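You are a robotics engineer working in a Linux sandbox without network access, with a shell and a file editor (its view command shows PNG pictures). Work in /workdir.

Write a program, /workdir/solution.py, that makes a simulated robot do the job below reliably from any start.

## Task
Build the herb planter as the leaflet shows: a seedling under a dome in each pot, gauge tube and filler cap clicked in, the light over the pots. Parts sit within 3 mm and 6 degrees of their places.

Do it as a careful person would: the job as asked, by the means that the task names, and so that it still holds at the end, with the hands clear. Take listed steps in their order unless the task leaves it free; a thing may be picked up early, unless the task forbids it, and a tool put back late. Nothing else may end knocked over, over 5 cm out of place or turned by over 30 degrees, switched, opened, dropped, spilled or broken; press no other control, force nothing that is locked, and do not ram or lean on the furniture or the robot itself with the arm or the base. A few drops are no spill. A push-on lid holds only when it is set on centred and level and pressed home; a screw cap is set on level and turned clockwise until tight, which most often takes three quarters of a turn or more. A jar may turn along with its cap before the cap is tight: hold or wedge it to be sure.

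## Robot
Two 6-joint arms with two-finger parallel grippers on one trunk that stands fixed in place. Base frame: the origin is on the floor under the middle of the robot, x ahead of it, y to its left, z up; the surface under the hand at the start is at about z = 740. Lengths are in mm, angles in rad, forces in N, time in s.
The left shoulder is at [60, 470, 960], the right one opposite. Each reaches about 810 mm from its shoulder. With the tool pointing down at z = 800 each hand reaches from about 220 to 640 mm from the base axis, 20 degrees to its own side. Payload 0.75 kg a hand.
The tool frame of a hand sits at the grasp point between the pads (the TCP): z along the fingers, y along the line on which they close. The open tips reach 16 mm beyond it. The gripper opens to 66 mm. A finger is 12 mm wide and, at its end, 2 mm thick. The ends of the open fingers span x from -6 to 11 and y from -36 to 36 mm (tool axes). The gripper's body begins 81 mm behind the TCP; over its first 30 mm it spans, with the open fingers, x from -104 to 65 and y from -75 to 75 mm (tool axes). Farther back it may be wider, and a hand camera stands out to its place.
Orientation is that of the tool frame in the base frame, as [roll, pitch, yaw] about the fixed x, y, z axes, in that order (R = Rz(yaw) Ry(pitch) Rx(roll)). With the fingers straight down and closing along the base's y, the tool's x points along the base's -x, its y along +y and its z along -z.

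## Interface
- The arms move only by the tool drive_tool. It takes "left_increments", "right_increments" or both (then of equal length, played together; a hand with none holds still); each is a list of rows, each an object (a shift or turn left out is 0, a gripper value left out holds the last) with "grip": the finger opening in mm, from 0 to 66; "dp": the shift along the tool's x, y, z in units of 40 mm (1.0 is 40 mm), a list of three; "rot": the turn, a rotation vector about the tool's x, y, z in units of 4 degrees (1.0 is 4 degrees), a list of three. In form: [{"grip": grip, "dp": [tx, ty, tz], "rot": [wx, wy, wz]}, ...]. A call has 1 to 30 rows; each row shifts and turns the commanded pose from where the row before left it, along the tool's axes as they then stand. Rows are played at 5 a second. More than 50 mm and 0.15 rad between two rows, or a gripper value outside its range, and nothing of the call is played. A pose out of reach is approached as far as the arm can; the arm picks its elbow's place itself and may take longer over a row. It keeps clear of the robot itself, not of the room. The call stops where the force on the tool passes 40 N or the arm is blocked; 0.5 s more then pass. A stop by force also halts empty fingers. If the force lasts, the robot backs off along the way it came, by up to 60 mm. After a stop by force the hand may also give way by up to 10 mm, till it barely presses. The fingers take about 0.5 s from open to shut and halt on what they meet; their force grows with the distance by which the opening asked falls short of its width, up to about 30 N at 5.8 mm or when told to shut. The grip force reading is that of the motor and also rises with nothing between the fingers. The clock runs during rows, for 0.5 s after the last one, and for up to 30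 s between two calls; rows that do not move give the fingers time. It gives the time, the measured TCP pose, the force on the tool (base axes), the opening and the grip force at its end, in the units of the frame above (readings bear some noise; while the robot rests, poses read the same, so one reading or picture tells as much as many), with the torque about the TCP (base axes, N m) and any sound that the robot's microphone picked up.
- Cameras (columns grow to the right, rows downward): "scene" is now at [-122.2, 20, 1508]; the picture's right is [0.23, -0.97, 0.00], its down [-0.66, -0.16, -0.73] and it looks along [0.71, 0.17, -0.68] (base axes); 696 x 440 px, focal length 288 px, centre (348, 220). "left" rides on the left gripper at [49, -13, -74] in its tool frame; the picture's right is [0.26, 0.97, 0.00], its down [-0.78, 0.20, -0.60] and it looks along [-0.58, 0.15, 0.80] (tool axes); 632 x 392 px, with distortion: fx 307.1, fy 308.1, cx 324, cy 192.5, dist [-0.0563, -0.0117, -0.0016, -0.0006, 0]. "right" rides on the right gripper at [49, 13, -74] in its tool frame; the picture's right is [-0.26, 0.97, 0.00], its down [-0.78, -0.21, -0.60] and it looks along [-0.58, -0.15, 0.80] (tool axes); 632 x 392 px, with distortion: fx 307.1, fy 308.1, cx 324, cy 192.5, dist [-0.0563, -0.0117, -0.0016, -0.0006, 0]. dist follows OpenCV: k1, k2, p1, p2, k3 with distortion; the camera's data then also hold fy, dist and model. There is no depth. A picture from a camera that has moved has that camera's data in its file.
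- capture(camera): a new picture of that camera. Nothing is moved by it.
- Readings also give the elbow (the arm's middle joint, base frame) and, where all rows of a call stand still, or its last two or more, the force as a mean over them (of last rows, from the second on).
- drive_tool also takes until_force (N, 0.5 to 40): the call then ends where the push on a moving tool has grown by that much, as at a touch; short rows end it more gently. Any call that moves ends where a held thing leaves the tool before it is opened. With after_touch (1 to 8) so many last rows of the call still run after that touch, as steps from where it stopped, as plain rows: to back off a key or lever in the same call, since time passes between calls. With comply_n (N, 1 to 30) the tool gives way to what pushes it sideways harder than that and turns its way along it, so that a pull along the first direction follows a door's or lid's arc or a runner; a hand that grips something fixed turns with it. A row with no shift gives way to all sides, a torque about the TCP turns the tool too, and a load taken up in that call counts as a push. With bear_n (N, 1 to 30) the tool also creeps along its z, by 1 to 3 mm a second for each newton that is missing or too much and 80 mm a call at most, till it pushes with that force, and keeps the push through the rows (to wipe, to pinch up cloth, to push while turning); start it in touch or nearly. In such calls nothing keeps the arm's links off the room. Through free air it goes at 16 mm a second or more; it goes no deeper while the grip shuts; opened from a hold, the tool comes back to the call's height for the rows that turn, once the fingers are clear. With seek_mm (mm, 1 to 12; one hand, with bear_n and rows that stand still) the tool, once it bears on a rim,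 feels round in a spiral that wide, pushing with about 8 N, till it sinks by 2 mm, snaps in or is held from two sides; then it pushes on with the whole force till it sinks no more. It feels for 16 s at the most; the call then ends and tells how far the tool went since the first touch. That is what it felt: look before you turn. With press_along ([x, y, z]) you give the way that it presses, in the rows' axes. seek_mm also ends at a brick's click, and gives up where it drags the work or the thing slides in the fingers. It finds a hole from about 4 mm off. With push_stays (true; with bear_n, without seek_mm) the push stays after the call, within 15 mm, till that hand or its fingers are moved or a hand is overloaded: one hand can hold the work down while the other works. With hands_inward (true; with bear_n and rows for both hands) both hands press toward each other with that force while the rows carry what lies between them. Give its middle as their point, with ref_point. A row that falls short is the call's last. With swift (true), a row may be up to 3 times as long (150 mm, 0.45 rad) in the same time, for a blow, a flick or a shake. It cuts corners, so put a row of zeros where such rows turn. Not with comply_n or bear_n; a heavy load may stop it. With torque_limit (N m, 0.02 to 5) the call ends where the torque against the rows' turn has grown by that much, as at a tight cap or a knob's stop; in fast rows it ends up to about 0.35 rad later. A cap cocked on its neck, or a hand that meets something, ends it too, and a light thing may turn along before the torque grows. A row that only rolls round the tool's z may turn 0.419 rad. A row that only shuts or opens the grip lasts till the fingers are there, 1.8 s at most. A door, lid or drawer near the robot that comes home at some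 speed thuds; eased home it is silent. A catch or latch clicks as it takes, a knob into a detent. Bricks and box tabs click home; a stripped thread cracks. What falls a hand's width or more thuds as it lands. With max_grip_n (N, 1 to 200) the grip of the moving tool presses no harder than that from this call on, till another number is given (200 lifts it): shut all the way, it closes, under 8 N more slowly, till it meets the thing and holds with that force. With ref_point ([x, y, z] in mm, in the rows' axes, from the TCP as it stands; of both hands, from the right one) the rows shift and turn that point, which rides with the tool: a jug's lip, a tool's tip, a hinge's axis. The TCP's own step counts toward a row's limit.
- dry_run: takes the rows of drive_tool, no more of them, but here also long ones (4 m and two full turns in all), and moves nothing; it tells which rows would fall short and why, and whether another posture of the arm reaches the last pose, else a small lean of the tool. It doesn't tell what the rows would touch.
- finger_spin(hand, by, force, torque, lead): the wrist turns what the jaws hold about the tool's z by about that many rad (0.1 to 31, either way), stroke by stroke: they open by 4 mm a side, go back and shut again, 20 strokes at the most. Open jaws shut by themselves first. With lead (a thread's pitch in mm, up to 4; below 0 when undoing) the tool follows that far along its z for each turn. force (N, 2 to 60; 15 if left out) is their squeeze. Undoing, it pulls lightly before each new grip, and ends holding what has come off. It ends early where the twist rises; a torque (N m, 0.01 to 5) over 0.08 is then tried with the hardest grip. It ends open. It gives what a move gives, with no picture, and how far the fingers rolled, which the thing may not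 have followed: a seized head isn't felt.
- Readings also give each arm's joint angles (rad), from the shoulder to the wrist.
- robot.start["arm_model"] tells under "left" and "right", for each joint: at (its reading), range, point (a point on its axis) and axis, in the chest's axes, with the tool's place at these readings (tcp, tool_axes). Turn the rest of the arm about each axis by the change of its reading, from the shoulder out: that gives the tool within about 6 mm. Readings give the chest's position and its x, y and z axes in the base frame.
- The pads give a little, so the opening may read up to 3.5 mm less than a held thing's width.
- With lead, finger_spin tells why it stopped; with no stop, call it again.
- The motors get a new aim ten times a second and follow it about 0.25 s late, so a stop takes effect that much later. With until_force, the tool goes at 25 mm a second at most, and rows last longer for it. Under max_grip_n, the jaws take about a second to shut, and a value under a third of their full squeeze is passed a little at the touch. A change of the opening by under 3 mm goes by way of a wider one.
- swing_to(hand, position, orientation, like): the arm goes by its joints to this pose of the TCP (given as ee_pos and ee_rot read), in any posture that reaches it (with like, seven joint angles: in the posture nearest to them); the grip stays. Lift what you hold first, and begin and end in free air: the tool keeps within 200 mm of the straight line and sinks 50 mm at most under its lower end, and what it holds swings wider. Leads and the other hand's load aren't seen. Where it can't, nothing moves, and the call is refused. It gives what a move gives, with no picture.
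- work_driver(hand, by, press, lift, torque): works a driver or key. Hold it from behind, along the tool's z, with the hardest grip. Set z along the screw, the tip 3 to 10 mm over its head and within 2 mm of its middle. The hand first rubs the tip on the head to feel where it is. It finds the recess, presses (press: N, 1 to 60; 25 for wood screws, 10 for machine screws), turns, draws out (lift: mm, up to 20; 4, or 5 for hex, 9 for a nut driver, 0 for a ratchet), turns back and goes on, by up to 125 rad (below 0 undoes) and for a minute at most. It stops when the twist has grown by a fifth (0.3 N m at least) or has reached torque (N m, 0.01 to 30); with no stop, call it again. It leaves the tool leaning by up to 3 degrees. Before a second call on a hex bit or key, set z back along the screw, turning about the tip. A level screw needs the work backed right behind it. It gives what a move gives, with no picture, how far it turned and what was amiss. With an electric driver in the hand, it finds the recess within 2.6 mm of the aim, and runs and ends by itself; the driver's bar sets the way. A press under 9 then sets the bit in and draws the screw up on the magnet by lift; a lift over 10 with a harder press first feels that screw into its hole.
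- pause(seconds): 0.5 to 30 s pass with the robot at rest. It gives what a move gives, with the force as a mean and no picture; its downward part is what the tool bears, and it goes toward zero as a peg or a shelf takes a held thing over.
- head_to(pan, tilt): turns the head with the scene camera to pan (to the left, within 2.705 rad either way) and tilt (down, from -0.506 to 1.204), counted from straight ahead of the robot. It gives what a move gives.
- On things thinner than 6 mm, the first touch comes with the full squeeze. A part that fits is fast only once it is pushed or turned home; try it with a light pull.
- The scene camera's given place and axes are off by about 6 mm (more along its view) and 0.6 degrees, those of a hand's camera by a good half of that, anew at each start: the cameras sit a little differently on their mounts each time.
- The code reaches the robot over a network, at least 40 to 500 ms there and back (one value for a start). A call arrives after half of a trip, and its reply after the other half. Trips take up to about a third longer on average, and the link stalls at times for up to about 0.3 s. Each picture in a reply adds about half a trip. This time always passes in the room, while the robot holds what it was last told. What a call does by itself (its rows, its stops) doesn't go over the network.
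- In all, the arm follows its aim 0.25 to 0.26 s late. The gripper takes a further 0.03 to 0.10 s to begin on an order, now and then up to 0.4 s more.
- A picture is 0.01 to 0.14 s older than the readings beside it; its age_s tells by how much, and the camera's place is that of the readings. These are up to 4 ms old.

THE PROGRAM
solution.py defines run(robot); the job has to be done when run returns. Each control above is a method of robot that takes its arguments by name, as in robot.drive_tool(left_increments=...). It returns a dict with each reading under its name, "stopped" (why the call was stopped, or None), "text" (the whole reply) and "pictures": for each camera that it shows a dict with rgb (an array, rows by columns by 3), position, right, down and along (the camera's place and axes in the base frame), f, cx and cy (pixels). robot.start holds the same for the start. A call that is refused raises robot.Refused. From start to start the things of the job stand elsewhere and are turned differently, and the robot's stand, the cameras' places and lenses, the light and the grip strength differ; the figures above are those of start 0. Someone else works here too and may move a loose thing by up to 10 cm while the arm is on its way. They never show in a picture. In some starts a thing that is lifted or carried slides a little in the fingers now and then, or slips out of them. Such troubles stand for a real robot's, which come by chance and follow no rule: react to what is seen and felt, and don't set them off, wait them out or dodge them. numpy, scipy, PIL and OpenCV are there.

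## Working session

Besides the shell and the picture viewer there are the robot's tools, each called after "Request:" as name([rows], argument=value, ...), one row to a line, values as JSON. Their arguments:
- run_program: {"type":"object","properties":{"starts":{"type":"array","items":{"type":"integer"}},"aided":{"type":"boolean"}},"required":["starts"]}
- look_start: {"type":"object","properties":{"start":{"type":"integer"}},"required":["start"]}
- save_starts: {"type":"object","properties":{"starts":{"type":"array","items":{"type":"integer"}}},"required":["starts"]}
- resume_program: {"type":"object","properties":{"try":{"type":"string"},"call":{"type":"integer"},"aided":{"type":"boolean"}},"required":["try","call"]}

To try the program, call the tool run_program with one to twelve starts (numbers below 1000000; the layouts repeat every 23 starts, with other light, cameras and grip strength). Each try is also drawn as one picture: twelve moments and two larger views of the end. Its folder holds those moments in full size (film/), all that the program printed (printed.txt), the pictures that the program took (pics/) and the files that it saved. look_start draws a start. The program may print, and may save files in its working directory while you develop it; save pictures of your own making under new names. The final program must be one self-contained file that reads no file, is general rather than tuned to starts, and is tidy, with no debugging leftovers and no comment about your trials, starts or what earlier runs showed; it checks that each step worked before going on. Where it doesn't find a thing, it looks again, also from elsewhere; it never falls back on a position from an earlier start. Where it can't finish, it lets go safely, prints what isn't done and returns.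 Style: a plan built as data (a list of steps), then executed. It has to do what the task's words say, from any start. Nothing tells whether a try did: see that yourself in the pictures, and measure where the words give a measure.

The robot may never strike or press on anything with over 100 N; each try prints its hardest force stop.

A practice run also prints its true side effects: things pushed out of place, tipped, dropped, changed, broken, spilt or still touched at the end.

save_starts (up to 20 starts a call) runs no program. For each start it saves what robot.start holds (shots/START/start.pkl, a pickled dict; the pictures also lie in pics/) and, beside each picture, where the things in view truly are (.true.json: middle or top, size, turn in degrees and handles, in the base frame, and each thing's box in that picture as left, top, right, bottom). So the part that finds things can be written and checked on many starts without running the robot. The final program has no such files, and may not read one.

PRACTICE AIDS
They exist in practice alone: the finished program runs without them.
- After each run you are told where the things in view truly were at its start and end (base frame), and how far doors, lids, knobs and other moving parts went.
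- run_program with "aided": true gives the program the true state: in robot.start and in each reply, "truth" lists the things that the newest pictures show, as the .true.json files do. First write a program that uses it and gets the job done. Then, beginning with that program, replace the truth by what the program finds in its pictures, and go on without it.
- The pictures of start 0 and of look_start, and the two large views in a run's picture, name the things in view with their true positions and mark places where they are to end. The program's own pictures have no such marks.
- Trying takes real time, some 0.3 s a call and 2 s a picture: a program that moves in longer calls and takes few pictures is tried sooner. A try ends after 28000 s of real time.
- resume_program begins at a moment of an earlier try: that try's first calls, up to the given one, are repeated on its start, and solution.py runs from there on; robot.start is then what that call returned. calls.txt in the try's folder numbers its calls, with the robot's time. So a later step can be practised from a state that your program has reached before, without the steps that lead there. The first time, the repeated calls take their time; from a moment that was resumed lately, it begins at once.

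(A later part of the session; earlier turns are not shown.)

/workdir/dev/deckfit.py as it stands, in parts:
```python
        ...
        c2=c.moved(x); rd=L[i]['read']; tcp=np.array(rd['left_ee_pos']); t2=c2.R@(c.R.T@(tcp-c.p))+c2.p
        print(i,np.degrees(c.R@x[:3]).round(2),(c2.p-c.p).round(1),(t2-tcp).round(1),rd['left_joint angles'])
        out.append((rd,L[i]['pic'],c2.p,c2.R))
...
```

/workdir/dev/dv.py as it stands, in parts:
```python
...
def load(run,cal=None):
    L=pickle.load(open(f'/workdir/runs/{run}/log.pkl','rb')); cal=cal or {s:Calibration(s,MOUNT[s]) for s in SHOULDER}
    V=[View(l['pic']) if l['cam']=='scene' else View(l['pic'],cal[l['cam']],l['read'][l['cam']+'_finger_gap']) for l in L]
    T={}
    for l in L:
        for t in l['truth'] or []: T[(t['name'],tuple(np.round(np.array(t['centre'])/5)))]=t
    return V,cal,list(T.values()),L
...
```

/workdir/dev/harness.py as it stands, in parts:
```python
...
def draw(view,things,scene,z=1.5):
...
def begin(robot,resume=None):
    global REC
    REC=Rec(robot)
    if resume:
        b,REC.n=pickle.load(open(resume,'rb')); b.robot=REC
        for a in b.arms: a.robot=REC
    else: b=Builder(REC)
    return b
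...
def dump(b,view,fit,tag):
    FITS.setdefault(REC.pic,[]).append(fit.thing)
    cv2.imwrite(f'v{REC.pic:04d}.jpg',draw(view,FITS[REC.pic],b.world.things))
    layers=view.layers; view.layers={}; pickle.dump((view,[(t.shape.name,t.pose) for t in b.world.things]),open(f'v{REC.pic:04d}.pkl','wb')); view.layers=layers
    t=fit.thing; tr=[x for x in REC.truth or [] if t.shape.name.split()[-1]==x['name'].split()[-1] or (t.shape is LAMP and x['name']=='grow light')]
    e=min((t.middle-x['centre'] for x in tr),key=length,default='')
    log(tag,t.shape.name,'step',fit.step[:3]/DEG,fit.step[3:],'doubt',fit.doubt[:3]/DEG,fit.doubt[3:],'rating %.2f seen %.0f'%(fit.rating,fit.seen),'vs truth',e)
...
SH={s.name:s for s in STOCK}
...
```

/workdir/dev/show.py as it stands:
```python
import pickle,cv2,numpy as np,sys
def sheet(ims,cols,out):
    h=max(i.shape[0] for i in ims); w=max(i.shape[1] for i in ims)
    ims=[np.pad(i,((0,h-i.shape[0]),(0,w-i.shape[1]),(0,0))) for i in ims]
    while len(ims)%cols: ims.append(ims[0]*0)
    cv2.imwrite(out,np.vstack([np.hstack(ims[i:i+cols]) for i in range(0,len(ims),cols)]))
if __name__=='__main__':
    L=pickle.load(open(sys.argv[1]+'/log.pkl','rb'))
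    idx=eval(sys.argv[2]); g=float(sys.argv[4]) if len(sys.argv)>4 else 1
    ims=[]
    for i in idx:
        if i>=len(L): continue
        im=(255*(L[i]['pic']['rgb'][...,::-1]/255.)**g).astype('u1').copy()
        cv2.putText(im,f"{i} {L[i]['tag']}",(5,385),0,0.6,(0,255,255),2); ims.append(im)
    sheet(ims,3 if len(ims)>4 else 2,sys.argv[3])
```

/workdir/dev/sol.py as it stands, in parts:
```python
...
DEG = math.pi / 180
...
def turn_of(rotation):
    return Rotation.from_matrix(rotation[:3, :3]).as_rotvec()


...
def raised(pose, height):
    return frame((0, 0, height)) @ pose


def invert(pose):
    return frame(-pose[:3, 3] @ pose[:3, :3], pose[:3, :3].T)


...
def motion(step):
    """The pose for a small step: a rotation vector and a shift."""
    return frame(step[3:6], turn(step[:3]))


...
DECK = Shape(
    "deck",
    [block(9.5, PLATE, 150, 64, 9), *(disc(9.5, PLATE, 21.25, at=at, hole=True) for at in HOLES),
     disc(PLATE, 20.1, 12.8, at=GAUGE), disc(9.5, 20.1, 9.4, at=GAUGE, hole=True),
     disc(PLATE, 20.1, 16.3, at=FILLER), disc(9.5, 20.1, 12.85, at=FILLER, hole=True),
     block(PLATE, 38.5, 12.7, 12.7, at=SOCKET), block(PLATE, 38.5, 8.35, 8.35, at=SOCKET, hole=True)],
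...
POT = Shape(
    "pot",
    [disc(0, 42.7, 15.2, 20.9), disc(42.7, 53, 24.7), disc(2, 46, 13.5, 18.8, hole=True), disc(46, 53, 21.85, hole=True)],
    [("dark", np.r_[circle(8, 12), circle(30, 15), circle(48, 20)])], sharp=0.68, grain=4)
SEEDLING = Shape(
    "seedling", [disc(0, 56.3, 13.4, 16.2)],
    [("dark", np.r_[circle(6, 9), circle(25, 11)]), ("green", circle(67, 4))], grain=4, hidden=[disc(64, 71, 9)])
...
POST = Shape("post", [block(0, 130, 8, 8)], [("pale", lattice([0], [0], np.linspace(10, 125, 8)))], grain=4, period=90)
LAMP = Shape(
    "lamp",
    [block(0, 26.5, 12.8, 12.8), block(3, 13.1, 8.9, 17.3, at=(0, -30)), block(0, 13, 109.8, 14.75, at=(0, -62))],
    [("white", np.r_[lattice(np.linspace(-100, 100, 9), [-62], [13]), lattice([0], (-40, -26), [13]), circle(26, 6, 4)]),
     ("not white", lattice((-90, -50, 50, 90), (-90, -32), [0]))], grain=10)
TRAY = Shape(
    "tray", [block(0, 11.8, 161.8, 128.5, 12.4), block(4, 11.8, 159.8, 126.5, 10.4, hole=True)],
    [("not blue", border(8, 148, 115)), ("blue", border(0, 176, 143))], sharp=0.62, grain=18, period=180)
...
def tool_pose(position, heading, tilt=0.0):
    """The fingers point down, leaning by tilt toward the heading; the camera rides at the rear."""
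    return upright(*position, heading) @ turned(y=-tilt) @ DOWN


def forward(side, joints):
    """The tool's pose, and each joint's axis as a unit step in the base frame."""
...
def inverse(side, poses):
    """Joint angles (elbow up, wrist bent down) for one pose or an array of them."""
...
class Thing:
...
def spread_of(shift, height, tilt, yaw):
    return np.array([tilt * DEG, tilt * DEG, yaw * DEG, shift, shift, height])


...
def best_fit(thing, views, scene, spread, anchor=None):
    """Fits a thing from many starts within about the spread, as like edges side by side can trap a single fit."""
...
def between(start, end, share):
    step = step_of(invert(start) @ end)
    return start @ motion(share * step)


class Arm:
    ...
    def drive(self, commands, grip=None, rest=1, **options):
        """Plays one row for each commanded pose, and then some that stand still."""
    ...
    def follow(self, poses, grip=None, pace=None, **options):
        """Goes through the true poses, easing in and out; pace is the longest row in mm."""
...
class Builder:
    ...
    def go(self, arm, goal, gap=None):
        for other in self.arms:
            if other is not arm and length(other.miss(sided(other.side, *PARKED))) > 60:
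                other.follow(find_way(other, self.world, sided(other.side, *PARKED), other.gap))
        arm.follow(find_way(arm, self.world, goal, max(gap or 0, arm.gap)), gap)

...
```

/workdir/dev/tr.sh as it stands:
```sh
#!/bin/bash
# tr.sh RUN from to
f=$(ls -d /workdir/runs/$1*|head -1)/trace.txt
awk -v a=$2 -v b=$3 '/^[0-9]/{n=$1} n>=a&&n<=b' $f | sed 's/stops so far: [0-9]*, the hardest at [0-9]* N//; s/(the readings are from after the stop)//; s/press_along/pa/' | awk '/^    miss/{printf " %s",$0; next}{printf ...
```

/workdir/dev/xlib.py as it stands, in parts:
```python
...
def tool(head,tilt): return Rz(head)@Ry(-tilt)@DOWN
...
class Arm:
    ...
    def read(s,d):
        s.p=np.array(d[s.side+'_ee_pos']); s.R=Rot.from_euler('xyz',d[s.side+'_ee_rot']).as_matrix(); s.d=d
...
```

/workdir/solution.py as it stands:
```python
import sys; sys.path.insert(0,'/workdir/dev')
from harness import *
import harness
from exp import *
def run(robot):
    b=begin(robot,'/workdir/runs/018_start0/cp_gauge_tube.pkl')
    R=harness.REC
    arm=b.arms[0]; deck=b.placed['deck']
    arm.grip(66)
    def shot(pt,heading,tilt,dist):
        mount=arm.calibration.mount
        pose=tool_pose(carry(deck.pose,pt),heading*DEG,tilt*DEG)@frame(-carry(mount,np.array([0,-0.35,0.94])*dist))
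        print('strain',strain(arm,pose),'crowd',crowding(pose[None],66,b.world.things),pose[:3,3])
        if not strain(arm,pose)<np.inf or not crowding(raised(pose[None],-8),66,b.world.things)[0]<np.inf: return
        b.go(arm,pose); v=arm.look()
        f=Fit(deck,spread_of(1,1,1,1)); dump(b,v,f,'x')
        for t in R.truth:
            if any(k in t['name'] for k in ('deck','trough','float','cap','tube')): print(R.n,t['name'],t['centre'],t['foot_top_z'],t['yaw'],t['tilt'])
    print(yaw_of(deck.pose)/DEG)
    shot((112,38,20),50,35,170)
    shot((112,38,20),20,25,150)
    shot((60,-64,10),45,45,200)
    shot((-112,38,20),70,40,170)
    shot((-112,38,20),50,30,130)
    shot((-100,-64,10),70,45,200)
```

View /tmp/v.png

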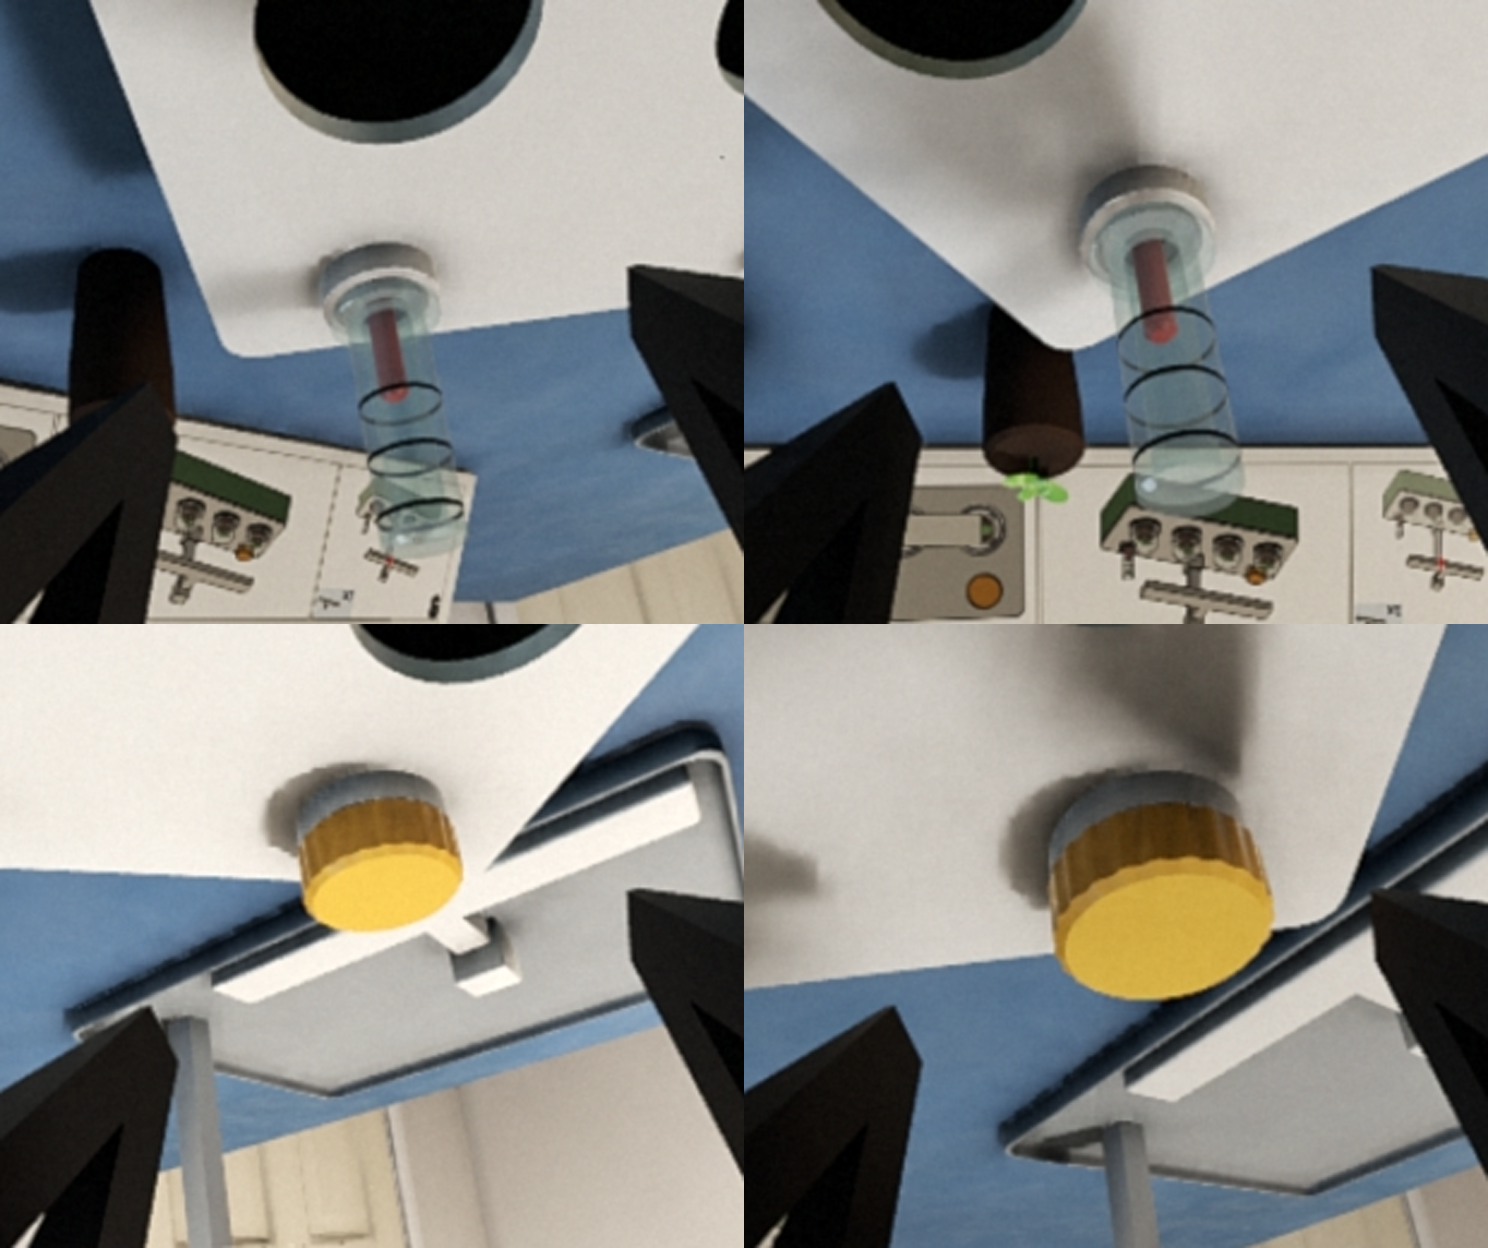

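```bash
cd /workdir; python - <<'EOF'
s=open('solution.py').read()
i=s.index("    shot((112,38,20),50")
s=s[:i]+"""    shot((60,-64,10),45,24,170)
    shot((-80,-64,10),55,28,170)
    shot((-20,-64,10),50,30,150)
    shot((150,-20,10),90,30,150)
    shot((150,20,10),110,35,150)
"""
s=s.replace("'deck','trough','float','cap','tube'","'cap','tube'")
open('solution.py','w').write(s)
EOF
```

```text
(no output)
```

Request:
resume_program(try="018_start0", call=219, aided=true)

```text
start 0: the program ran to its end; ended at 423 s after 11 calls; force stops 0; side effects: none; picture: runs/020_start0/film.png
truly, at the start (base frame, mm): planter trough middle [522.0, -31.0, 770.0], turned -91.0 degrees; planter deck middle [480.0, 384.0, 763.0], turned 180.0 degrees; seedling pot middle [376.0, -125.0, 766.0], turned -120.0 degrees; basil seedling middle [608.0, -379.0, 780.0], turned -98.0 degrees; seedling dome middle [538.0, -281.0, 765.0], turned -110.0 degrees; seedling pot middle [752.0, -350.0, 766.0], turned -96.0 degrees; basil seedling middle [295.0, -207.0, 776.0], turned -163.0 degrees; seedling dome middle [522.0, -570.0, 761.0], turned 11.0 degrees; seedling pot middle [385.0, 115.0, 766.0], turned 65.0 degrees; basil seedling middle [407.0, -316.0, 780.0], turned 133.0 degrees; seedling dome middle [368.0, -250.0, 765.0], turned -9.0 degrees; seedling pot middle [618.0, -304.0, 770.0], turned 21.0 degrees; basil seedling middle [633.0, -111.0, 776.0], turned -130.0 degrees; seedling dome middle [426.0, -395.0, 765.0], turned -2.0 degrees; level float middle [568.0, -444.0, 788.0], turned -91.0 degrees; light post middle [604.0, 250.0, 809.0], turned -90.0 degrees
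truly, at the end (base frame, mm): planter trough middle [433.0, -28.0, 770.0], turned -52.0 degrees; planter deck middle [432.0, -28.0, 812.0], turned -51.0 degrees; seedling pot middle [376.0, -125.0, 766.0], turned -120.0 degrees; basil seedling middle [608.0, -379.0, 780.0], turned -98.0 degrees; seedling dome middle [538.0, -281.0, 765.0], turned -110.0 degrees; seedling pot middle [752.0, -350.0, 766.0], turned -96.0 degrees; basil seedling middle [295.0, -207.0, 776.0], turned -163.0 degrees; seedling dome middle [522.0, -570.0, 761.0], turned 11.0 degrees; seedling pot middle [520.0, -369.0, 770.0], turned 58.0 degrees; basil seedling middle [407.0, -316.0, 780.0], turned 133.0 degrees; seedling dome middle [368.0, -250.0, 765.0], turned -9.0 degrees; seedling pot middle [618.0, -304.0, 770.0], turned 21.0 degrees; basil seedling middle [633.0, -111.0, 776.0], turned -130.0 degrees; seedling dome middle [426.0, -395.0, 765.0], turned -2.0 degrees; level float middle [532.0, -92.0, 790.0], turned -52.0 degrees; light post middle [604.0, 250.0, 809.0], turned -90.0 degrees
-52.47409555316174
strain 0.0025156360618043745 crowd [0.] [ 395.3 -136.7  883.8]
strain 0.08944527630489278 crowd [0.] [310.6 -34.2 880.8]
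strain 0.5720476785099826 crowd [0.] [353.3 -71.8 865.7]
226 gauge tube [532.0, -91.0, 836.0] [806.0, 866.0] 98.0 0
strain 0.16363401628645186 crowd [0.] [ 508.  -186.2  866.2]
strain 0.7030107861651459 crowd [0.] [ 550.4 -165.8  863.5]
```

```bash
cd /workdir/dev; cat > /tmp/a.py <<'EOF'
import sys; sys.path.insert(0,'/workdir/dev')
from harness import *
from show import sheet
ims=[]
for n in (222,224,226,228):
    v,th=pickle.load(open(f'/workdir/runs/020_start0/v{n:04d}.pkl','rb'))
    im=cv2.resize(v.rgb[0:220,130:520,::-1],None,fx=1.9,fy=1.9,interpolation=cv2.INTER_CUBIC); ims.append(im)
sheet(ims,2,'/tmp/v.png')
EOF
python /tmp/a.py
```

```text
(no output)
```

View /tmp/v.png

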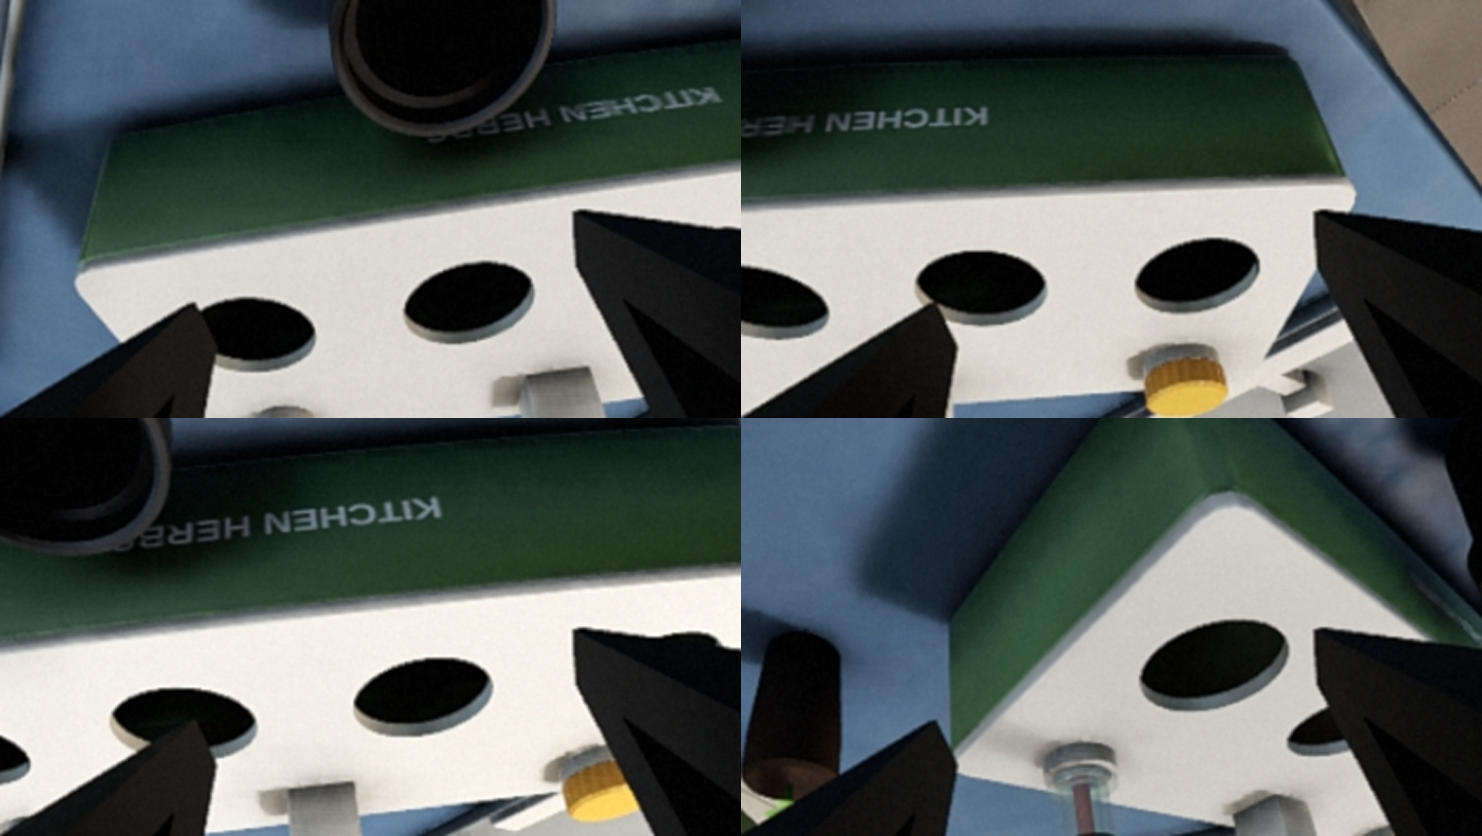

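```bash
cd /workdir/dev; cat t31.py | head -30; cat > /tmp/a.py <<'EOF'
import sys; sys.path.insert(0,'/workdir/dev')
from harness import *
for a,c in ((176,178),(210,213)):
  base=None
  for n in (a,c):
    v,th=pickle.load(open(f'/workdir/runs/018_start0/v{n:04d}.pkl','rb'))
    things=[Thing(SH[k],p) for k,p in th]
    deck=[t for t in things if t.shape is DECK][0]; deck.pose=raised(deck.pose,2.6)
    p0=deck.pose
    f=best_fit(deck,[v],things,spread_of(6,3,2,2))
    true_tool=p0@invert(deck.pose)@v.tool
    print(n,'rating %.2f'%f.rating,'tool by reading',v.tool[:3,3],'by deck',true_tool[:3,3],'doubt',f.doubt[3:],f.doubt[:3]/DEG, inverse('right',v.reading).round(3).tolist())
    if base is not None:
        print('  change by reading',(v.tool-base[0])[:3,3],turn_of(invert(base[0])@v.tool)/DEG,'by deck',(true_tool-base[1])[:3,3],turn_of(invert(base[1])@true_tool)/DEG)
    base=(v.tool,true_tool)
EOF
python /tmp/a.py; grep -n "" /workdir/runs/018_start0/calls.txt | sed -n '205,216p' | cut -c1-300
```

```text
from dv import *
import harness
def ld(run,n):
    v,T=pickle.load(open(glob.glob(f'/workdir/runs/{run}*/v{n:04d}.pkl')[0],'rb')); return v,[Thing(harness.SH[a],p) for a,p in T]
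if __name__=='__main__':
  for n,shape in ((64,TROUGH),(67,TROUGH),(99,DECK),(151,DECK)):
    v,T=ld('016',n); t=[x for x in T if x.shape is shape][0]; p0=t.pose
    for sh,reaches in ((0,(16,12,8,5,3,2,2)),(4,(4,3,2,2)),(10,(4,3,2,2)),(10,(8,5,3,2,2)),(20,(8,5,3,2,2)),(-10,(8,5,3,2,2))):
        t.pose=p0; t0=time.time(); fit=Fit(t,spread_of(10,2,1,4))
        if sh>0: snap(fit,[v],np.array([0,0,sh/shape.radius,sh,sh,0]),scene=T)
        if sh<0: snap(fit,[v],np.array([.5*DEG,.5*DEG,-sh/shape.radius,-sh,-sh,3]),scene=T)
        s0=fit.step*np.repeat((1/DEG,1),3)
        adjust([v],[fit],T,reaches)
        print(n,sh,s0.round(1),(fit.step*np.repeat((1/DEG,1),3)).round(1),'%.2f %.0f %.1fs'%(fit.rating,fit.seen,time.time()-t0),t.pose[:3,3].round(1),round(yaw_of(t.pose)/DEG,1))
176 rating 0.82 tool by reading [393.4  81.3 828.9] by deck [392.6  80.6 829.5] doubt [0.3 0.1 0.3] [0.3 0.2 0.2] [1.031, 0.945, 0.875, -0.042, 0.943, 0.111]
178 rating 0.65 tool by reading [399.7  86.4 828.6] by deck [392.1  81.  826. ] doubt [0.5 0.2 0.5] [0.5 0.3 0.3] [1.027, 0.948, 0.882, -0.045, 0.889, 0.114]
  change by reading [ 6.4  5.1 -0.3] [-0.1 -2.5  0.3] by deck [-0.4  0.5 -3.5] [ 1.7 -4.   0.4]
210 rating 0.88 tool by reading [532.1 -93.2 863.7] by deck [531.3 -93.4 864.6] doubt [0.2 0.3 0.4] [0.4 0.3 0.2] [0.671, 0.773, 1.065, -0.005, 0.988, 0.002]
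213 rating 0.54 tool by reading [537.5 -89.7 861.4] by deck [ 527.9 -100.3  858.9] doubt [0.4 0.5 0.7] [0.6 0.7 0.4] [0.672, 0.769, 1.092, -0.012, 0.918, 0.021]
  change by reading [ 5.4  3.5 -2.3] [ 0.2 -2.7  0.8] by deck [-3.5 -6.9 -5.7] [ 0.1 -3.1  3.2]
205:205 372.2 s drive_tool
206:206 373.5 s drive_tool
207:207 374.7 s drive_tool
208:208 376.0 s drive_tool
209:209 378.6 s drive_tool
210:210 378.7 s capture
211:211 396.6 s drive_tool
212:212 401.3 s drive_tool
213:213 401.4 s capture
214:214 402.9 s drive_tool
215:215 404.3 s drive_tool
216:216 406.4 s drive_tool
```

```bash
cd /workdir/dev; cat > /tmp/a.py <<'EOF'
import sys; sys.path.insert(0,'/workdir/dev')
from harness import *
from show import sheet
ims=[]
for n in (176,178,210,213):
    v,th=pickle.load(open(f'/workdir/runs/018_start0/v{n:04d}.pkl','rb'))
    things=[Thing(SH[k],p) for k,p in th]
    deck=[t for t in things if t.shape is DECK][0]; deck.pose=raised(deck.pose,2.6)
    ims.append(draw(v,[t for t in things if t.shape in (DECK,SEEDLING,POST,LAMP,TRAY,POT)],things,1.2))
sheet(ims,2,'/tmp/v.png')
EOF
python /tmp/a.py
```

```text
(no output)
```

View /tmp/v.png

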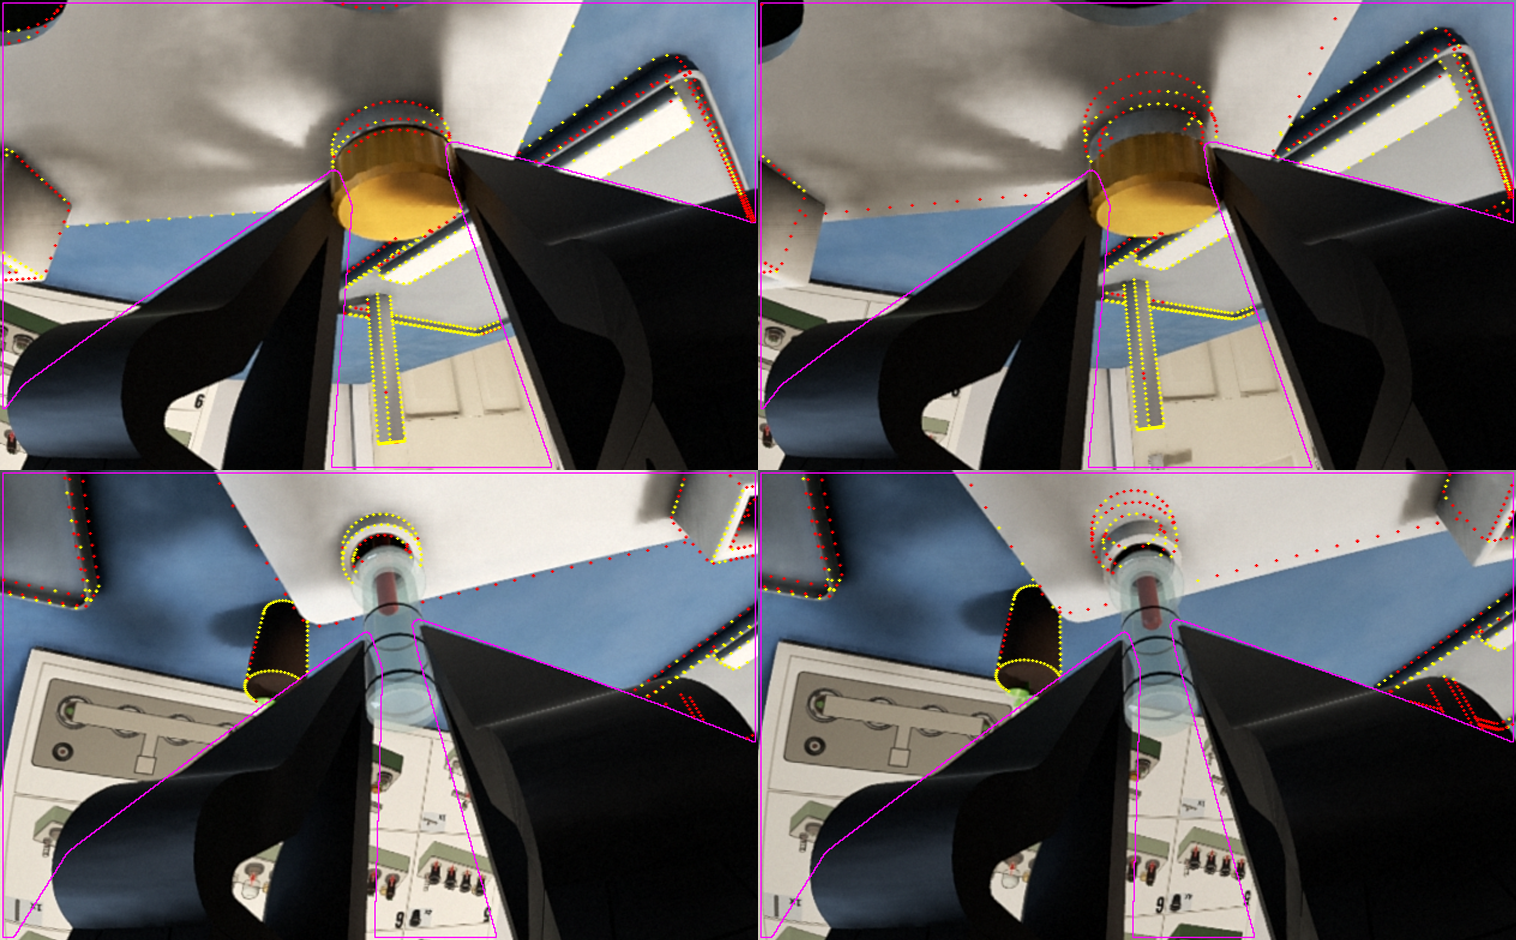

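```bash
cd /workdir; cat > solution.py <<'EOF'
import sys; sys.path.insert(0,'/workdir/dev')
from harness import *
import harness
from exp import *
def run(robot):
    b=begin(robot,'/workdir/runs/018_start0/cp_gauge_tube.pkl')
    R=harness.REC; D=[]
    arm=b.arms[1]
    def rec(tag):
        d=R.last; D.append((tag,arm.command,arm.reading,np.r_[d['left_wrist_torque'],d['left_contact_force']],d['left_joint angles']))
    rng=np.random.default_rng(0)
    for spot,head,tilt in (((470,390,746+15),0,0),((560,400,746+15),0,24),((400,400,746+15),30,10)):
        p=tool_pose(spot,head*DEG,tilt*DEG)
        b.go(arm,raised(p,40),0); rec('free')
        for k in range(8):
            arm.follow([raised(p,45)@motion(rng.normal(size=6)*np.repeat((3*DEG,6),3))]); rec('free')
        arm.follow([raised(p,20)]); rec('free')
        c=arm.command
        for dz in (25,45,65,85,60,30):
            arm.drive([between(arm.command,raised(c,-dz),k/5) for k in range(1,6)],rest=3); rec('press')
            if dz==45:
                c1=arm.command
                for st in ((0,0,0,6,0,0),(0,0,0,-6,0,0),(0,0,0,0,6,0),(0,0,0,0,-6,0),(0,0,.05,0,0,0),(0,0,-.05,0,0,0),(0,0,0,0,0,0)):
                    arm.drive([between(arm.command,c1@motion(np.array(st,float)),k/3) for k in range(1,4)],rest=3); rec('side')
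        arm.follow([raised(p,60)])
    pickle.dump(D,open('D.pkl','wb'))
EOF
```

```text
(no output)
```

Request:
resume_program(try="018_start0", call=219)

```text
start 0: the program ran to its end; ended at 546 s after 73 calls; force stops 10, the hardest at 54 N; side effects: none; picture: runs/021_start0/film.png
truly, at the start (base frame, mm): planter trough middle [522.0, -31.0, 770.0], turned -91.0 degrees; planter deck middle [480.0, 384.0, 763.0], turned 180.0 degrees; seedling pot middle [376.0, -125.0, 766.0], turned -120.0 degrees; basil seedling middle [608.0, -379.0, 780.0], turned -98.0 degrees; seedling dome middle [538.0, -281.0, 765.0], turned -110.0 degrees; seedling pot middle [752.0, -350.0, 766.0], turned -96.0 degrees; basil seedling middle [295.0, -207.0, 776.0], turned -163.0 degrees; seedling dome middle [522.0, -570.0, 761.0], turned 11.0 degrees; seedling pot middle [385.0, 115.0, 766.0], turned 65.0 degrees; basil seedling middle [407.0, -316.0, 780.0], turned 133.0 degrees; seedling dome middle [368.0, -250.0, 765.0], turned -9.0 degrees; seedling pot middle [618.0, -304.0, 770.0], turned 21.0 degrees; basil seedling middle [633.0, -111.0, 776.0], turned -130.0 degrees; seedling dome middle [426.0, -395.0, 765.0], turned -2.0 degrees; level float middle [568.0, -444.0, 788.0], turned -91.0 degrees; light post middle [604.0, 250.0, 809.0], turned -90.0 degrees
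truly, at the end (base frame, mm): planter trough middle [433.0, -28.0, 770.0], turned -52.0 degrees; planter deck middle [432.0, -28.0, 812.0], turned -51.0 degrees; seedling pot middle [376.0, -125.0, 766.0], turned -120.0 degrees; basil seedling middle [608.0, -379.0, 780.0], turned -98.0 degrees; seedling dome middle [538.0, -281.0, 765.0], turned -110.0 degrees; seedling pot middle [752.0, -350.0, 766.0], turned -96.0 degrees; basil seedling middle [295.0, -207.0, 776.0], turned -163.0 degrees; seedling dome middle [522.0, -570.0, 761.0], turned 11.0 degrees; seedling pot middle [520.0, -369.0, 770.0], turned 58.0 degrees; basil seedling middle [407.0, -316.0, 780.0], turned 133.0 degrees; seedling dome middle [368.0, -250.0, 765.0], turned -9.0 degrees; seedling pot middle [618.0, -304.0, 770.0], turned 21.0 degrees; basil seedling middle [633.0, -111.0, 776.0], turned -130.0 degrees; seedling dome middle [426.0, -395.0, 765.0], turned -2.0 degrees; light post middle [626.0, 252.0, 809.0], turned -89.0 degrees; grow light middle [460.0, 246.0, 757.0], turned 1.0 degrees
```

```bash
cd /workdir/dev; ./tr.sh 021 220 300 200
```

```text
220 414s r 21 [ 172. -553.6 1018.4] F [ 3.8 -0.8 2.4] gap 27.0 0.1 
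221 418s l 15 [463.1 393.2 795.9] F [-5.5 1.3 2.7] gap 0.0 20.7 
222 419s l 5 [465.1 389.4 796.7] F [ 3. -0.6 -0.1] gap 0.0 20.8 
223 421s l 5 [470.6 387.3 800.4] F [-7.1 1.5 1. ] gap 0.0 21.3 
224 423s l 6 [472.4 388.4 800.1] F [ 4.6 -0.8 -2.6] gap 0.0 21.0 
225 425s l 6 [456.7 386.4 792.6] F [ 5.9 -0.9 -2.6] gap 0.0 21.2 
226 426s l 5 [464.1 388.9 792.6] F [-1.9 0.9 -1.8] gap 0.0 20.8 
227 428s l 5 [462.4 393.6 792.8] F [ 6.9 -1. -4.3] gap 0.0 21.0 
228 430s l 5 [456.2 385.4 788. ] F [ 6.8 -1.5 -2.2] gap 0.0 21.4 
229 431s l 5 [465.3 398.2 790.1] F [-6.8 1.3 1.7] gap 0.0 21.6 
230 433s l 5 [468.3 391.6 780.9] F [ 0.4 -0.2 2.7] gap 0.0 20.9 
231 435s l 8 [468.9 392. 759.3] F [-4.2 1.2 16.7] gap 0.0 20.8 
232 437s l 8 [473.5 389.3 759.8] F [-1.6 0.3 -0.3] gap 0.0 0.1 | stopped in row 5 (left hand): the force on the tool passed its limit at 40 N ; the commanded pose is now the measured one
233 439s l 6 [470.6 390.1 759.8] F [ 8.9 -2.6 1.7] gap 0.0 0.0 
234 441s l 6 [478. 389.7 761.1] F [-4.7 1.6 2.4] gap 0.0 0.1 
235 442s l 6 [476.1 392.9 759.7] F [ 7.7 -3.3 1.2] gap 0.0 0.0 
236 444s l 6 [475.7 391.1 759.7] F [3.1 1. 1.2] gap 0.0 0.0 
237 446s l 6 [475. 389.5 759.8] F [ 1.8 -1.2 0.4] gap 0.0 0.1 
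238 448s l 6 [474.5 390.5 759.8] F [ 1.4 -0.6 0.1] gap 0.0 0.1 
239 450s l 6 [474.1 390.7 759.6] F [ 4.4 -1. 4. ] gap 0.0 0.2 
240 451s l 8 [482.1 388.7 760. ] F [ 0.8 -0.9 1.8] gap 0.0 0.1 | stopped in row 5 (left hand): the force on the tool passed its limit at 43 N ; the commanded pose is now the measured one
241 453s l 8 [488.2 387.1 760.1] F [0.4 0.1 1.5] gap 0.0 0.1 | stopped in row 4 (left hand): the force on the tool passed its limit at 46 N ; the commanded pose is now the measured one
242 454s l 8 [488.3 387.2 759.9] F [-1.9 -0.5 4.8] gap 0.0 0.0 | stopped in row 6 (left hand): the force on the tool passed its limit at 44 N ; the commanded pose is now the measured one
243 457s l 8 [479.5 389.4 759.7] F [ 3.9 -1. 7. ] gap 0.0 0.1 
244 458s l 6 [465.2 392.4 812.7] F [-0.7 -0.4 -5.1] gap 0.0 0.2 
245 461s l 8 [556.5 396.3 802.5] F [-4.9 2.3 2. ] gap 0.0 0.0 
246 462s l 5 [565.9 396. 805.4] F [-3.1 0.9 1.3] gap 0.0 0.0 
247 464s l 6 [553.8 391. 799.8] F [ 6.5 -1.4 -3.8] gap 0.0 0.0 
248 466s l 5 [559.7 396.3 801.5] F [ 4.9 -1. -3. ] gap 0.0 0.0 
249 468s l 6 [570.2 395.8 809.3] F [-7.1 0.6 1.5] gap 0.0 0.1 
250 469s l 5 [567.2 392.7 795. ] F [ 7.3 -1.1 -3.3] gap 0.0 0.0 
251 471s l 6 [556. 397. 804.2] F [ 0.2 0.8 -3.4] gap 0.0 0.1 
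252 473s l 5 [558.7 392.5 796.8] F [ 3.6 -0.2 1.3] gap 0.0 0.1 
253 474s l 5 [564.5 397.3 803.9] F [-7.1 0.9 1.4] gap 0.0 0.0 
254 476s l 5 [562. 395.5 785.6] F [2.1 0.3 1.1] gap 0.0 0.2 
255 478s l 8 [561.8 395.7 761.4] F [-3.6 0.8 6.9] gap 0.0 0.2 
256 480s l 8 [571.1 393.9 761.1] F [-10.9 1.6 26. ] gap 0.0 0.1 
257 482s l 6 [572.9 393.6 760.7] F [-6.5 2.2 28.4] gap 0.0 0.0 
258 484s l 6 [576.3 393. 761.1] F [-13.7 1.7 23.2] gap 0.0 0.0 
259 486s l 6 [576.4 392.9 761. ] F [-0.8 -1. 22.2] gap 0.0 0.0 
260 488s l 6 [576.5 392.8 761.2] F [-3.9 1.8 21.5] gap 0.0 0.1 
261 490s l 6 [576.7 392.2 761.3] F [-1.7 0.6 20.2] gap 0.0 0.1 
262 491s l 6 [576.8 392.9 761.1] F [-1.5 1.1 20.9] gap 0.0 0.0 
263 493s l 6 [576.8 392.5 761. ] F [-2.1 0.5 21.3] gap 0.0 0.1 
264 495s l 8 [582.3 391.3 761.7] F [-0.6 0.1 0.7] gap 0.0 0.1 | stopped in row 6 (left hand): the force on the tool passed its limit at 40 N ; the commanded pose is now the measured one
265 496s l 8 [590.4 389.9 761.3] F [ 3.5 -1.3 0.2] gap 0.0 0.1 | stopped in row 5 (left hand): the force on the tool passed its limit at 40 N ; the commanded pose is now the measured one
266 499s l 8 [587.5 390.7 761.1] F [ 6. -1.1 23.4] gap 0.0 0.1 
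267 501s l 8 [569.6 394.2 761.4] F [ 7.9 -1.8 5.1] gap 0.0 0.1 
268 503s l 6 [552.3 398.2 809.5] F [-0.8 0.4 -5. ] gap 0.0 0.1 
269 505s l 9 [400.5 400.6 800.8] F [ 5.7 -2.5 -2.8] gap 0.0 0.2 
270 507s l 5 [405.9 405.4 801.8] F [ 5.5 -1.6 -2.1] gap 0.0 0.1 
271 508s l 5 [406. 400.9 803.3] F [ 0.8 0.2 -3.9] gap 0.0 0.1 
272 510s l 6 [399.8 401.3 809.8] F [-4.6 3.5 1.2] gap 0.0 0.1 
273 512s l 6 [394.8 400.8 798.7] F [ 5.5 -2.4 -3.5] gap 0.0 0.1 
274 514s l 5 [402.6 403. 811. ] F [-1.3 -1.9 -1.8] gap 0.0 0.0 
275 516s l 5 [406.7 398.4 809.7] F [-4.6 1.8 2. ] gap 0.0 0.0 
276 517s l 5 [391.4 404.4 797.9] F [ 5.5 -2.3 -3.1] gap 0.0 0.1 
277 519s l 6 [396.8 401.8 807. ] F [-4.5 1.2 1.9] gap 0.0 0.1 
278 521s l 6 [402.9 396.7 787.2] F [ 0.8 -0.3 3. ] gap 0.0 0.1 
279 523s l 8 [403.2 397.7 762.9] F [ 2.2 -0.9 2.5] gap 0.0 0.1 
280 525s l 8 [409.2 396.5 761.6] F [-0.2 -1.2 4.7] gap 0.0 0.0 | stopped in row 6 (left hand): the force on the tool passed its limit at 41 N ; the commanded pose is now the measured one
281 527s l 6 [409. 396.4 761.8] F [7.5 0.1 1.6] gap 0.0 0.1 
282 528s l 6 [411.8 399. 763. ] F [-4.1 2.6 1.3] gap 0.0 0.1 
283 530s l 6 [408.7 400.4 761.9] F [ 6.7 -2.2 0.5] gap 0.0 0.1 
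284 532s l 6 [410.6 392.4 762.3] F [-4.7 2.3 2. ] gap 0.0 0.1 
285 534s l 6 [410.8 395.1 762.1] F [ 2.4 -1.6 1.2] gap 0.0 0.0 
286 536s l 6 [410.5 396.7 761.5] F [2.4 0. 0.9] gap 0.0 0.1 
287 538s l 6 [410.4 396.4 761.5] F [ 3.3 -1.4 -0.7] gap 0.0 0.1 
288 539s l 8 [415.8 394.9 761.7] F [0. 0.3 4.4] gap 0.4 0.7 | stopped in row 4 (left hand): the force on the tool passed its limit at 40 N ; the commanded pose is now the measured one
289 540s l 8 [424.6 392.3 761.9] F [ 3.6 -0.4 1.8] gap 0.0 0.1 | stopped in row 4 (left hand): the force on the tool passed its limit at 54 N ; the commanded pose is now the measured one
290 542s l 8 [425.1 392.4 761.7] F [ 0.6 -1.5 3.7] gap 0.0 0.0 | stopped in row 5 (left hand): the force on the tool passed its limit at 50 N ; the commanded pose is now the measured one
291 544s l 8 [414.6 395. 761.3] F [ 6.7 -1.1 11. ] gap 0.0 0.0 
292 546s l 6 [395.2 401. 815.4] F [-0.6 -0.1 -4.9] gap 0.0 0.1 
```

```bash
cd /workdir/dev; cat > /tmp/a.py <<'EOF'
import sys; sys.path.insert(0,'/workdir/dev')
from harness import *
import matplotlib; 
D=pickle.load(open('/workdir/runs/021_start0/D.pkl','rb'))
X=[];T=[];tags=[]
for tag,c,r,w,j in D:
    if np.allclose(c,r): continue
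    q=inverse('left',r); qc=inverse('left',c); ax=forward('left',q)[1]
    M=w[:3]*1000+np.cross(r[:3,3],w[3:]); tau=ax.T@np.r_[M,w[3:]]/1000
    X.append(qc-q);T.append(-tau);tags.append(tag)
X=np.array(X)*1e3;T=np.array(T)
np.set_printoptions(precision=2)
for t,x,y in zip(tags,X,T): print(t,x.round(0),y)
EOF
python /tmp/a.py 2>&1 | tail -70 || true
```

```text
Traceback (most recent call last):
  File "/tmp/a.py", line 3, in <module>
    import matplotlib;
    ^^^^^^^^^^^^^^^^^
ModuleNotFoundError: No module named 'matplotlib'
```

```bash
cd /workdir/dev; sed -i '/matplotlib/d' /tmp/a.py; python /tmp/a.py 2>&1 | tail -70
```

```text
free [  4.  -4. -18.  -1.   5.   6.] [ 0.09  0.01 -1.85  0.05 -1.32  0.02]
free [  3. -15.  -6.   0.   2.  -1.] [-0.06  0.29  1.04  0.1   0.45  0.06]
free [ -3.  -4. -16.   1.   5.   0.] [ 0.03 -0.55 -2.43  0.11 -1.26  0.  ]
free [  1. -22.   0.   0.   1.  -2.] [ 0.07 -0.27  1.32  0.04  1.02 -0.03]
free [ -6. -27.  -3.   7.   6.  -7.] [0.13 0.09 1.99 0.1  1.37 0.  ]
free [ -5. -23. -13.   7. -10.  -3.] [ 0.21 -1.27 -1.39  0.09 -0.58 -0.  ]
free [  2. -30.   1.   0.  -2.   1.] [ 0.16 -0.61  1.87  0.06  1.4  -0.04]
free [  1. -23.  -2.   4.  -4.  -6.] [-0.04  0.14  2.2   0.14  1.23  0.03]
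free [ -7.  -4. -11.   5.  -0.  -5.] [ 0.01 -0.31 -2.25  0.09 -1.23  0.03]
free [ 5. -2.  1. -7. -9. 10.] [-0.03  1.05  0.6  -0.03 -0.07 -0.01]
press [ 5.  8. -3. -3. -7.  7.] [ 0.2   5.74  1.22  0.04 -1.24 -0.03]
side [ 2. -5. 11.  0. -3.  2.] [-0.32  2.42  4.1  -0.11  1.72 -0.04]
side [ 1.  5. -5.  2. -2. -1.] [ 0.27  0.21 -1.38  0.06 -0.81  0.01]
side [-5. -6. 12. -0. -5. -2.] [-0.76  1.94  3.47 -0.18  1.45 -0.01]
side [17. -2.  3.  6. -0.  3.] [ 0.68  1.1   1.46  0.21  0.58 -0.02]
side [ 2. -3.  7. -2. -4. -3.] [-0.29  0.73  1.08 -0.19  0.57 -0.07]
side [ 4. -1.  3. -3. -1.  6.] [-0.14  0.48  0.79 -0.06  0.44 -0.01]
side [ 5. -2.  3. -5. -2.  8.] [-0.09  2.34  2.47  0.09  0.66  0.03]
press [ 3. 15.  9.  2. 15.  4.] [-0.1   3.96  3.33  0.02  1.01 -0.02]
free [  1.   8.  -8. -11.  -6.  10.] [ 0.76  0.   -1.6   0.1  -1.03  0.04]
free [-1.  4. -5. -1.  3. -0.] [ 0.19  0.08 -0.91  0.11 -0.6   0.05]
free [  5. -22.   7. -12.  -1.  13.] [-0.13 -0.87  1.41  0.03  0.93 -0.04]
free [ -2. -17.   6. -18.  -8.  16.] [-0.16 -0.91  0.84  0.06  0.47  0.05]
free [ -3.  10. -11.  -1.   4.  -3.] [-0.24 -0.11 -2.01  0.02 -1.05  0.04]
free [  2. -21.   7.  -3.  -4.   2.] [ 0.06 -0.67  1.66 -0.03  0.87 -0.05]
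free [  2. -15.  -7.   2.   3.  -4.] [ 0.42 -1.49 -0.76  0.    0.01 -0.04]
free [ 1.  3.  2.  5. -0. -7.] [ 0.28  1.05  1.57  0.12  0.47 -0.05]
free [ -5.   8. -11.   9.   7.  -8.] [-0.11 -0.23 -2.11 -0.06 -1.07  0.04]
free [ 1.  6.  7. -8. -6.  1.] [ 0.39  0.75  0.95  0.02  0.25 -0.07]
press [ 2. 10.  2. -9. -2.  8.] [ 0.22  2.52  0.2  -0.03 -0.4  -0.06]
press [ 1. 46.  5. -2. -0.  2.] [ 0.05 10.89  2.71  0.09 -0.14 -0.02]
side [ 3. 39. 25. -3.  4.  4.] [ 0.7  13.    5.12  0.25  0.73 -0.01]
side [ 1. 40.  5.  0.  6.  2.] [-0.24  9.37  1.25  0.07 -0.45  0.04]
side [-10.  35.  23.  -3.   6.  -3.] [-0.53 11.2   5.97  0.12  1.55 -0.03]
side [15. 39. 15. -2. 15.  8.] [ 0.67 10.4   4.61  0.17  0.99 -0.07]
side [ 0. 37. 20.  3.  9. -9.] [ 0.25 10.12  5.1   0.13  1.26 -0.09]
side [ 2. 36. 20.  3.  9.  2.] [ 0.44 10.62  5.46  0.22  1.43 -0.03]
side [ 2. 36. 21. -7. 10.  8.] [ 0.17 10.68  5.34  0.14  1.36 -0.08]
press [ 4. 58. 30. -9. 23. 12.] [-0.2  14.05  9.78  0.36  3.46  0.04]
press [ 2. 10. 16. -3. 10.  5.] [-0.36  4.48  4.96  0.18  2.08  0.02]
free [ 1. -6.  2.  5. -6. -2.] [-0.36 -0.11  1.96 -0.04  1.05 -0.08]
free [ -3.  -3.   2.  -5. -10.  10.] [-0.08  0.    1.85  0.02  0.87 -0.09]
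free [ -2.  -0.  -9.   5.  -8. -10.] [ 0.16 -1.18 -0.45 -0.12  0.15 -0.07]
free [ -0.  15. -11.   8.  -4.  -8.] [ 0.83 -0.25 -1.91  0.08 -0.99  0.  ]
free [ -8.  -5.   6.  11. -16. -12.] [-0.44 -0.41  1.7   0.07  0.92  0.05]
free [ -6.   1. -11.  10.  -4.  -7.] [-0.78 -0.77 -0.75 -0.24 -0.15  0.04]
free [ -2.  16. -16.   3.   1.  -1.] [ 0.31  0.17 -1.45 -0.14 -0.75 -0.07]
free [ -6.  -8.   8.  15. -15. -16.] [-0.4  -0.26  1.77  0.01  0.97  0.02]
free [-1. 10. -8.  2. -2. -0.] [ 0.09  0.12 -1.41 -0.16 -0.73 -0.03]
free [ -6.  12.   6.   1. -14.  -5.] [ 0.04  1.01  0.79  0.02  0.02 -0.05]
press [ -4.  15.   5.  -1. -17.   3.] [-0.09  1.18  1.36  0.05  0.32 -0.03]
side [ 8. -2. 13.  5. -6. -3.] [ 0.68  1.87  3.41  0.36  1.01 -0.06]
side [  1.   5.  -8. -10.   2.  12.] [ 0.56 -0.33 -1.74  0.06 -0.82  0.04]
side [ -0.  -3.   9. -16.  -4.  18.] [-0.24  1.43  3.14  0.14  1.18 -0.03]
side [ 5.  5. -5. -9.  1. 15.] [ 0.34 -0.13 -1.79  0.01 -0.79  0.06]
side [ -0.  -2.   9. -17.  -7.  14.] [-0.29  0.82  1.31 -0.02  0.41 -0.06]
side [  3.  -3.   6. -10.  -2.  11.] [0.19 0.67 1.1  0.16 0.27 0.02]
side [  3.  -2.   5. -12.  -2.  11.] [-0.27  0.45  1.47  0.09  0.66  0.03]
press [  2.  16.  18.   9.  12. -12.] [ 0.07  5.52  5.32  0.41  1.64 -0.  ]
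```

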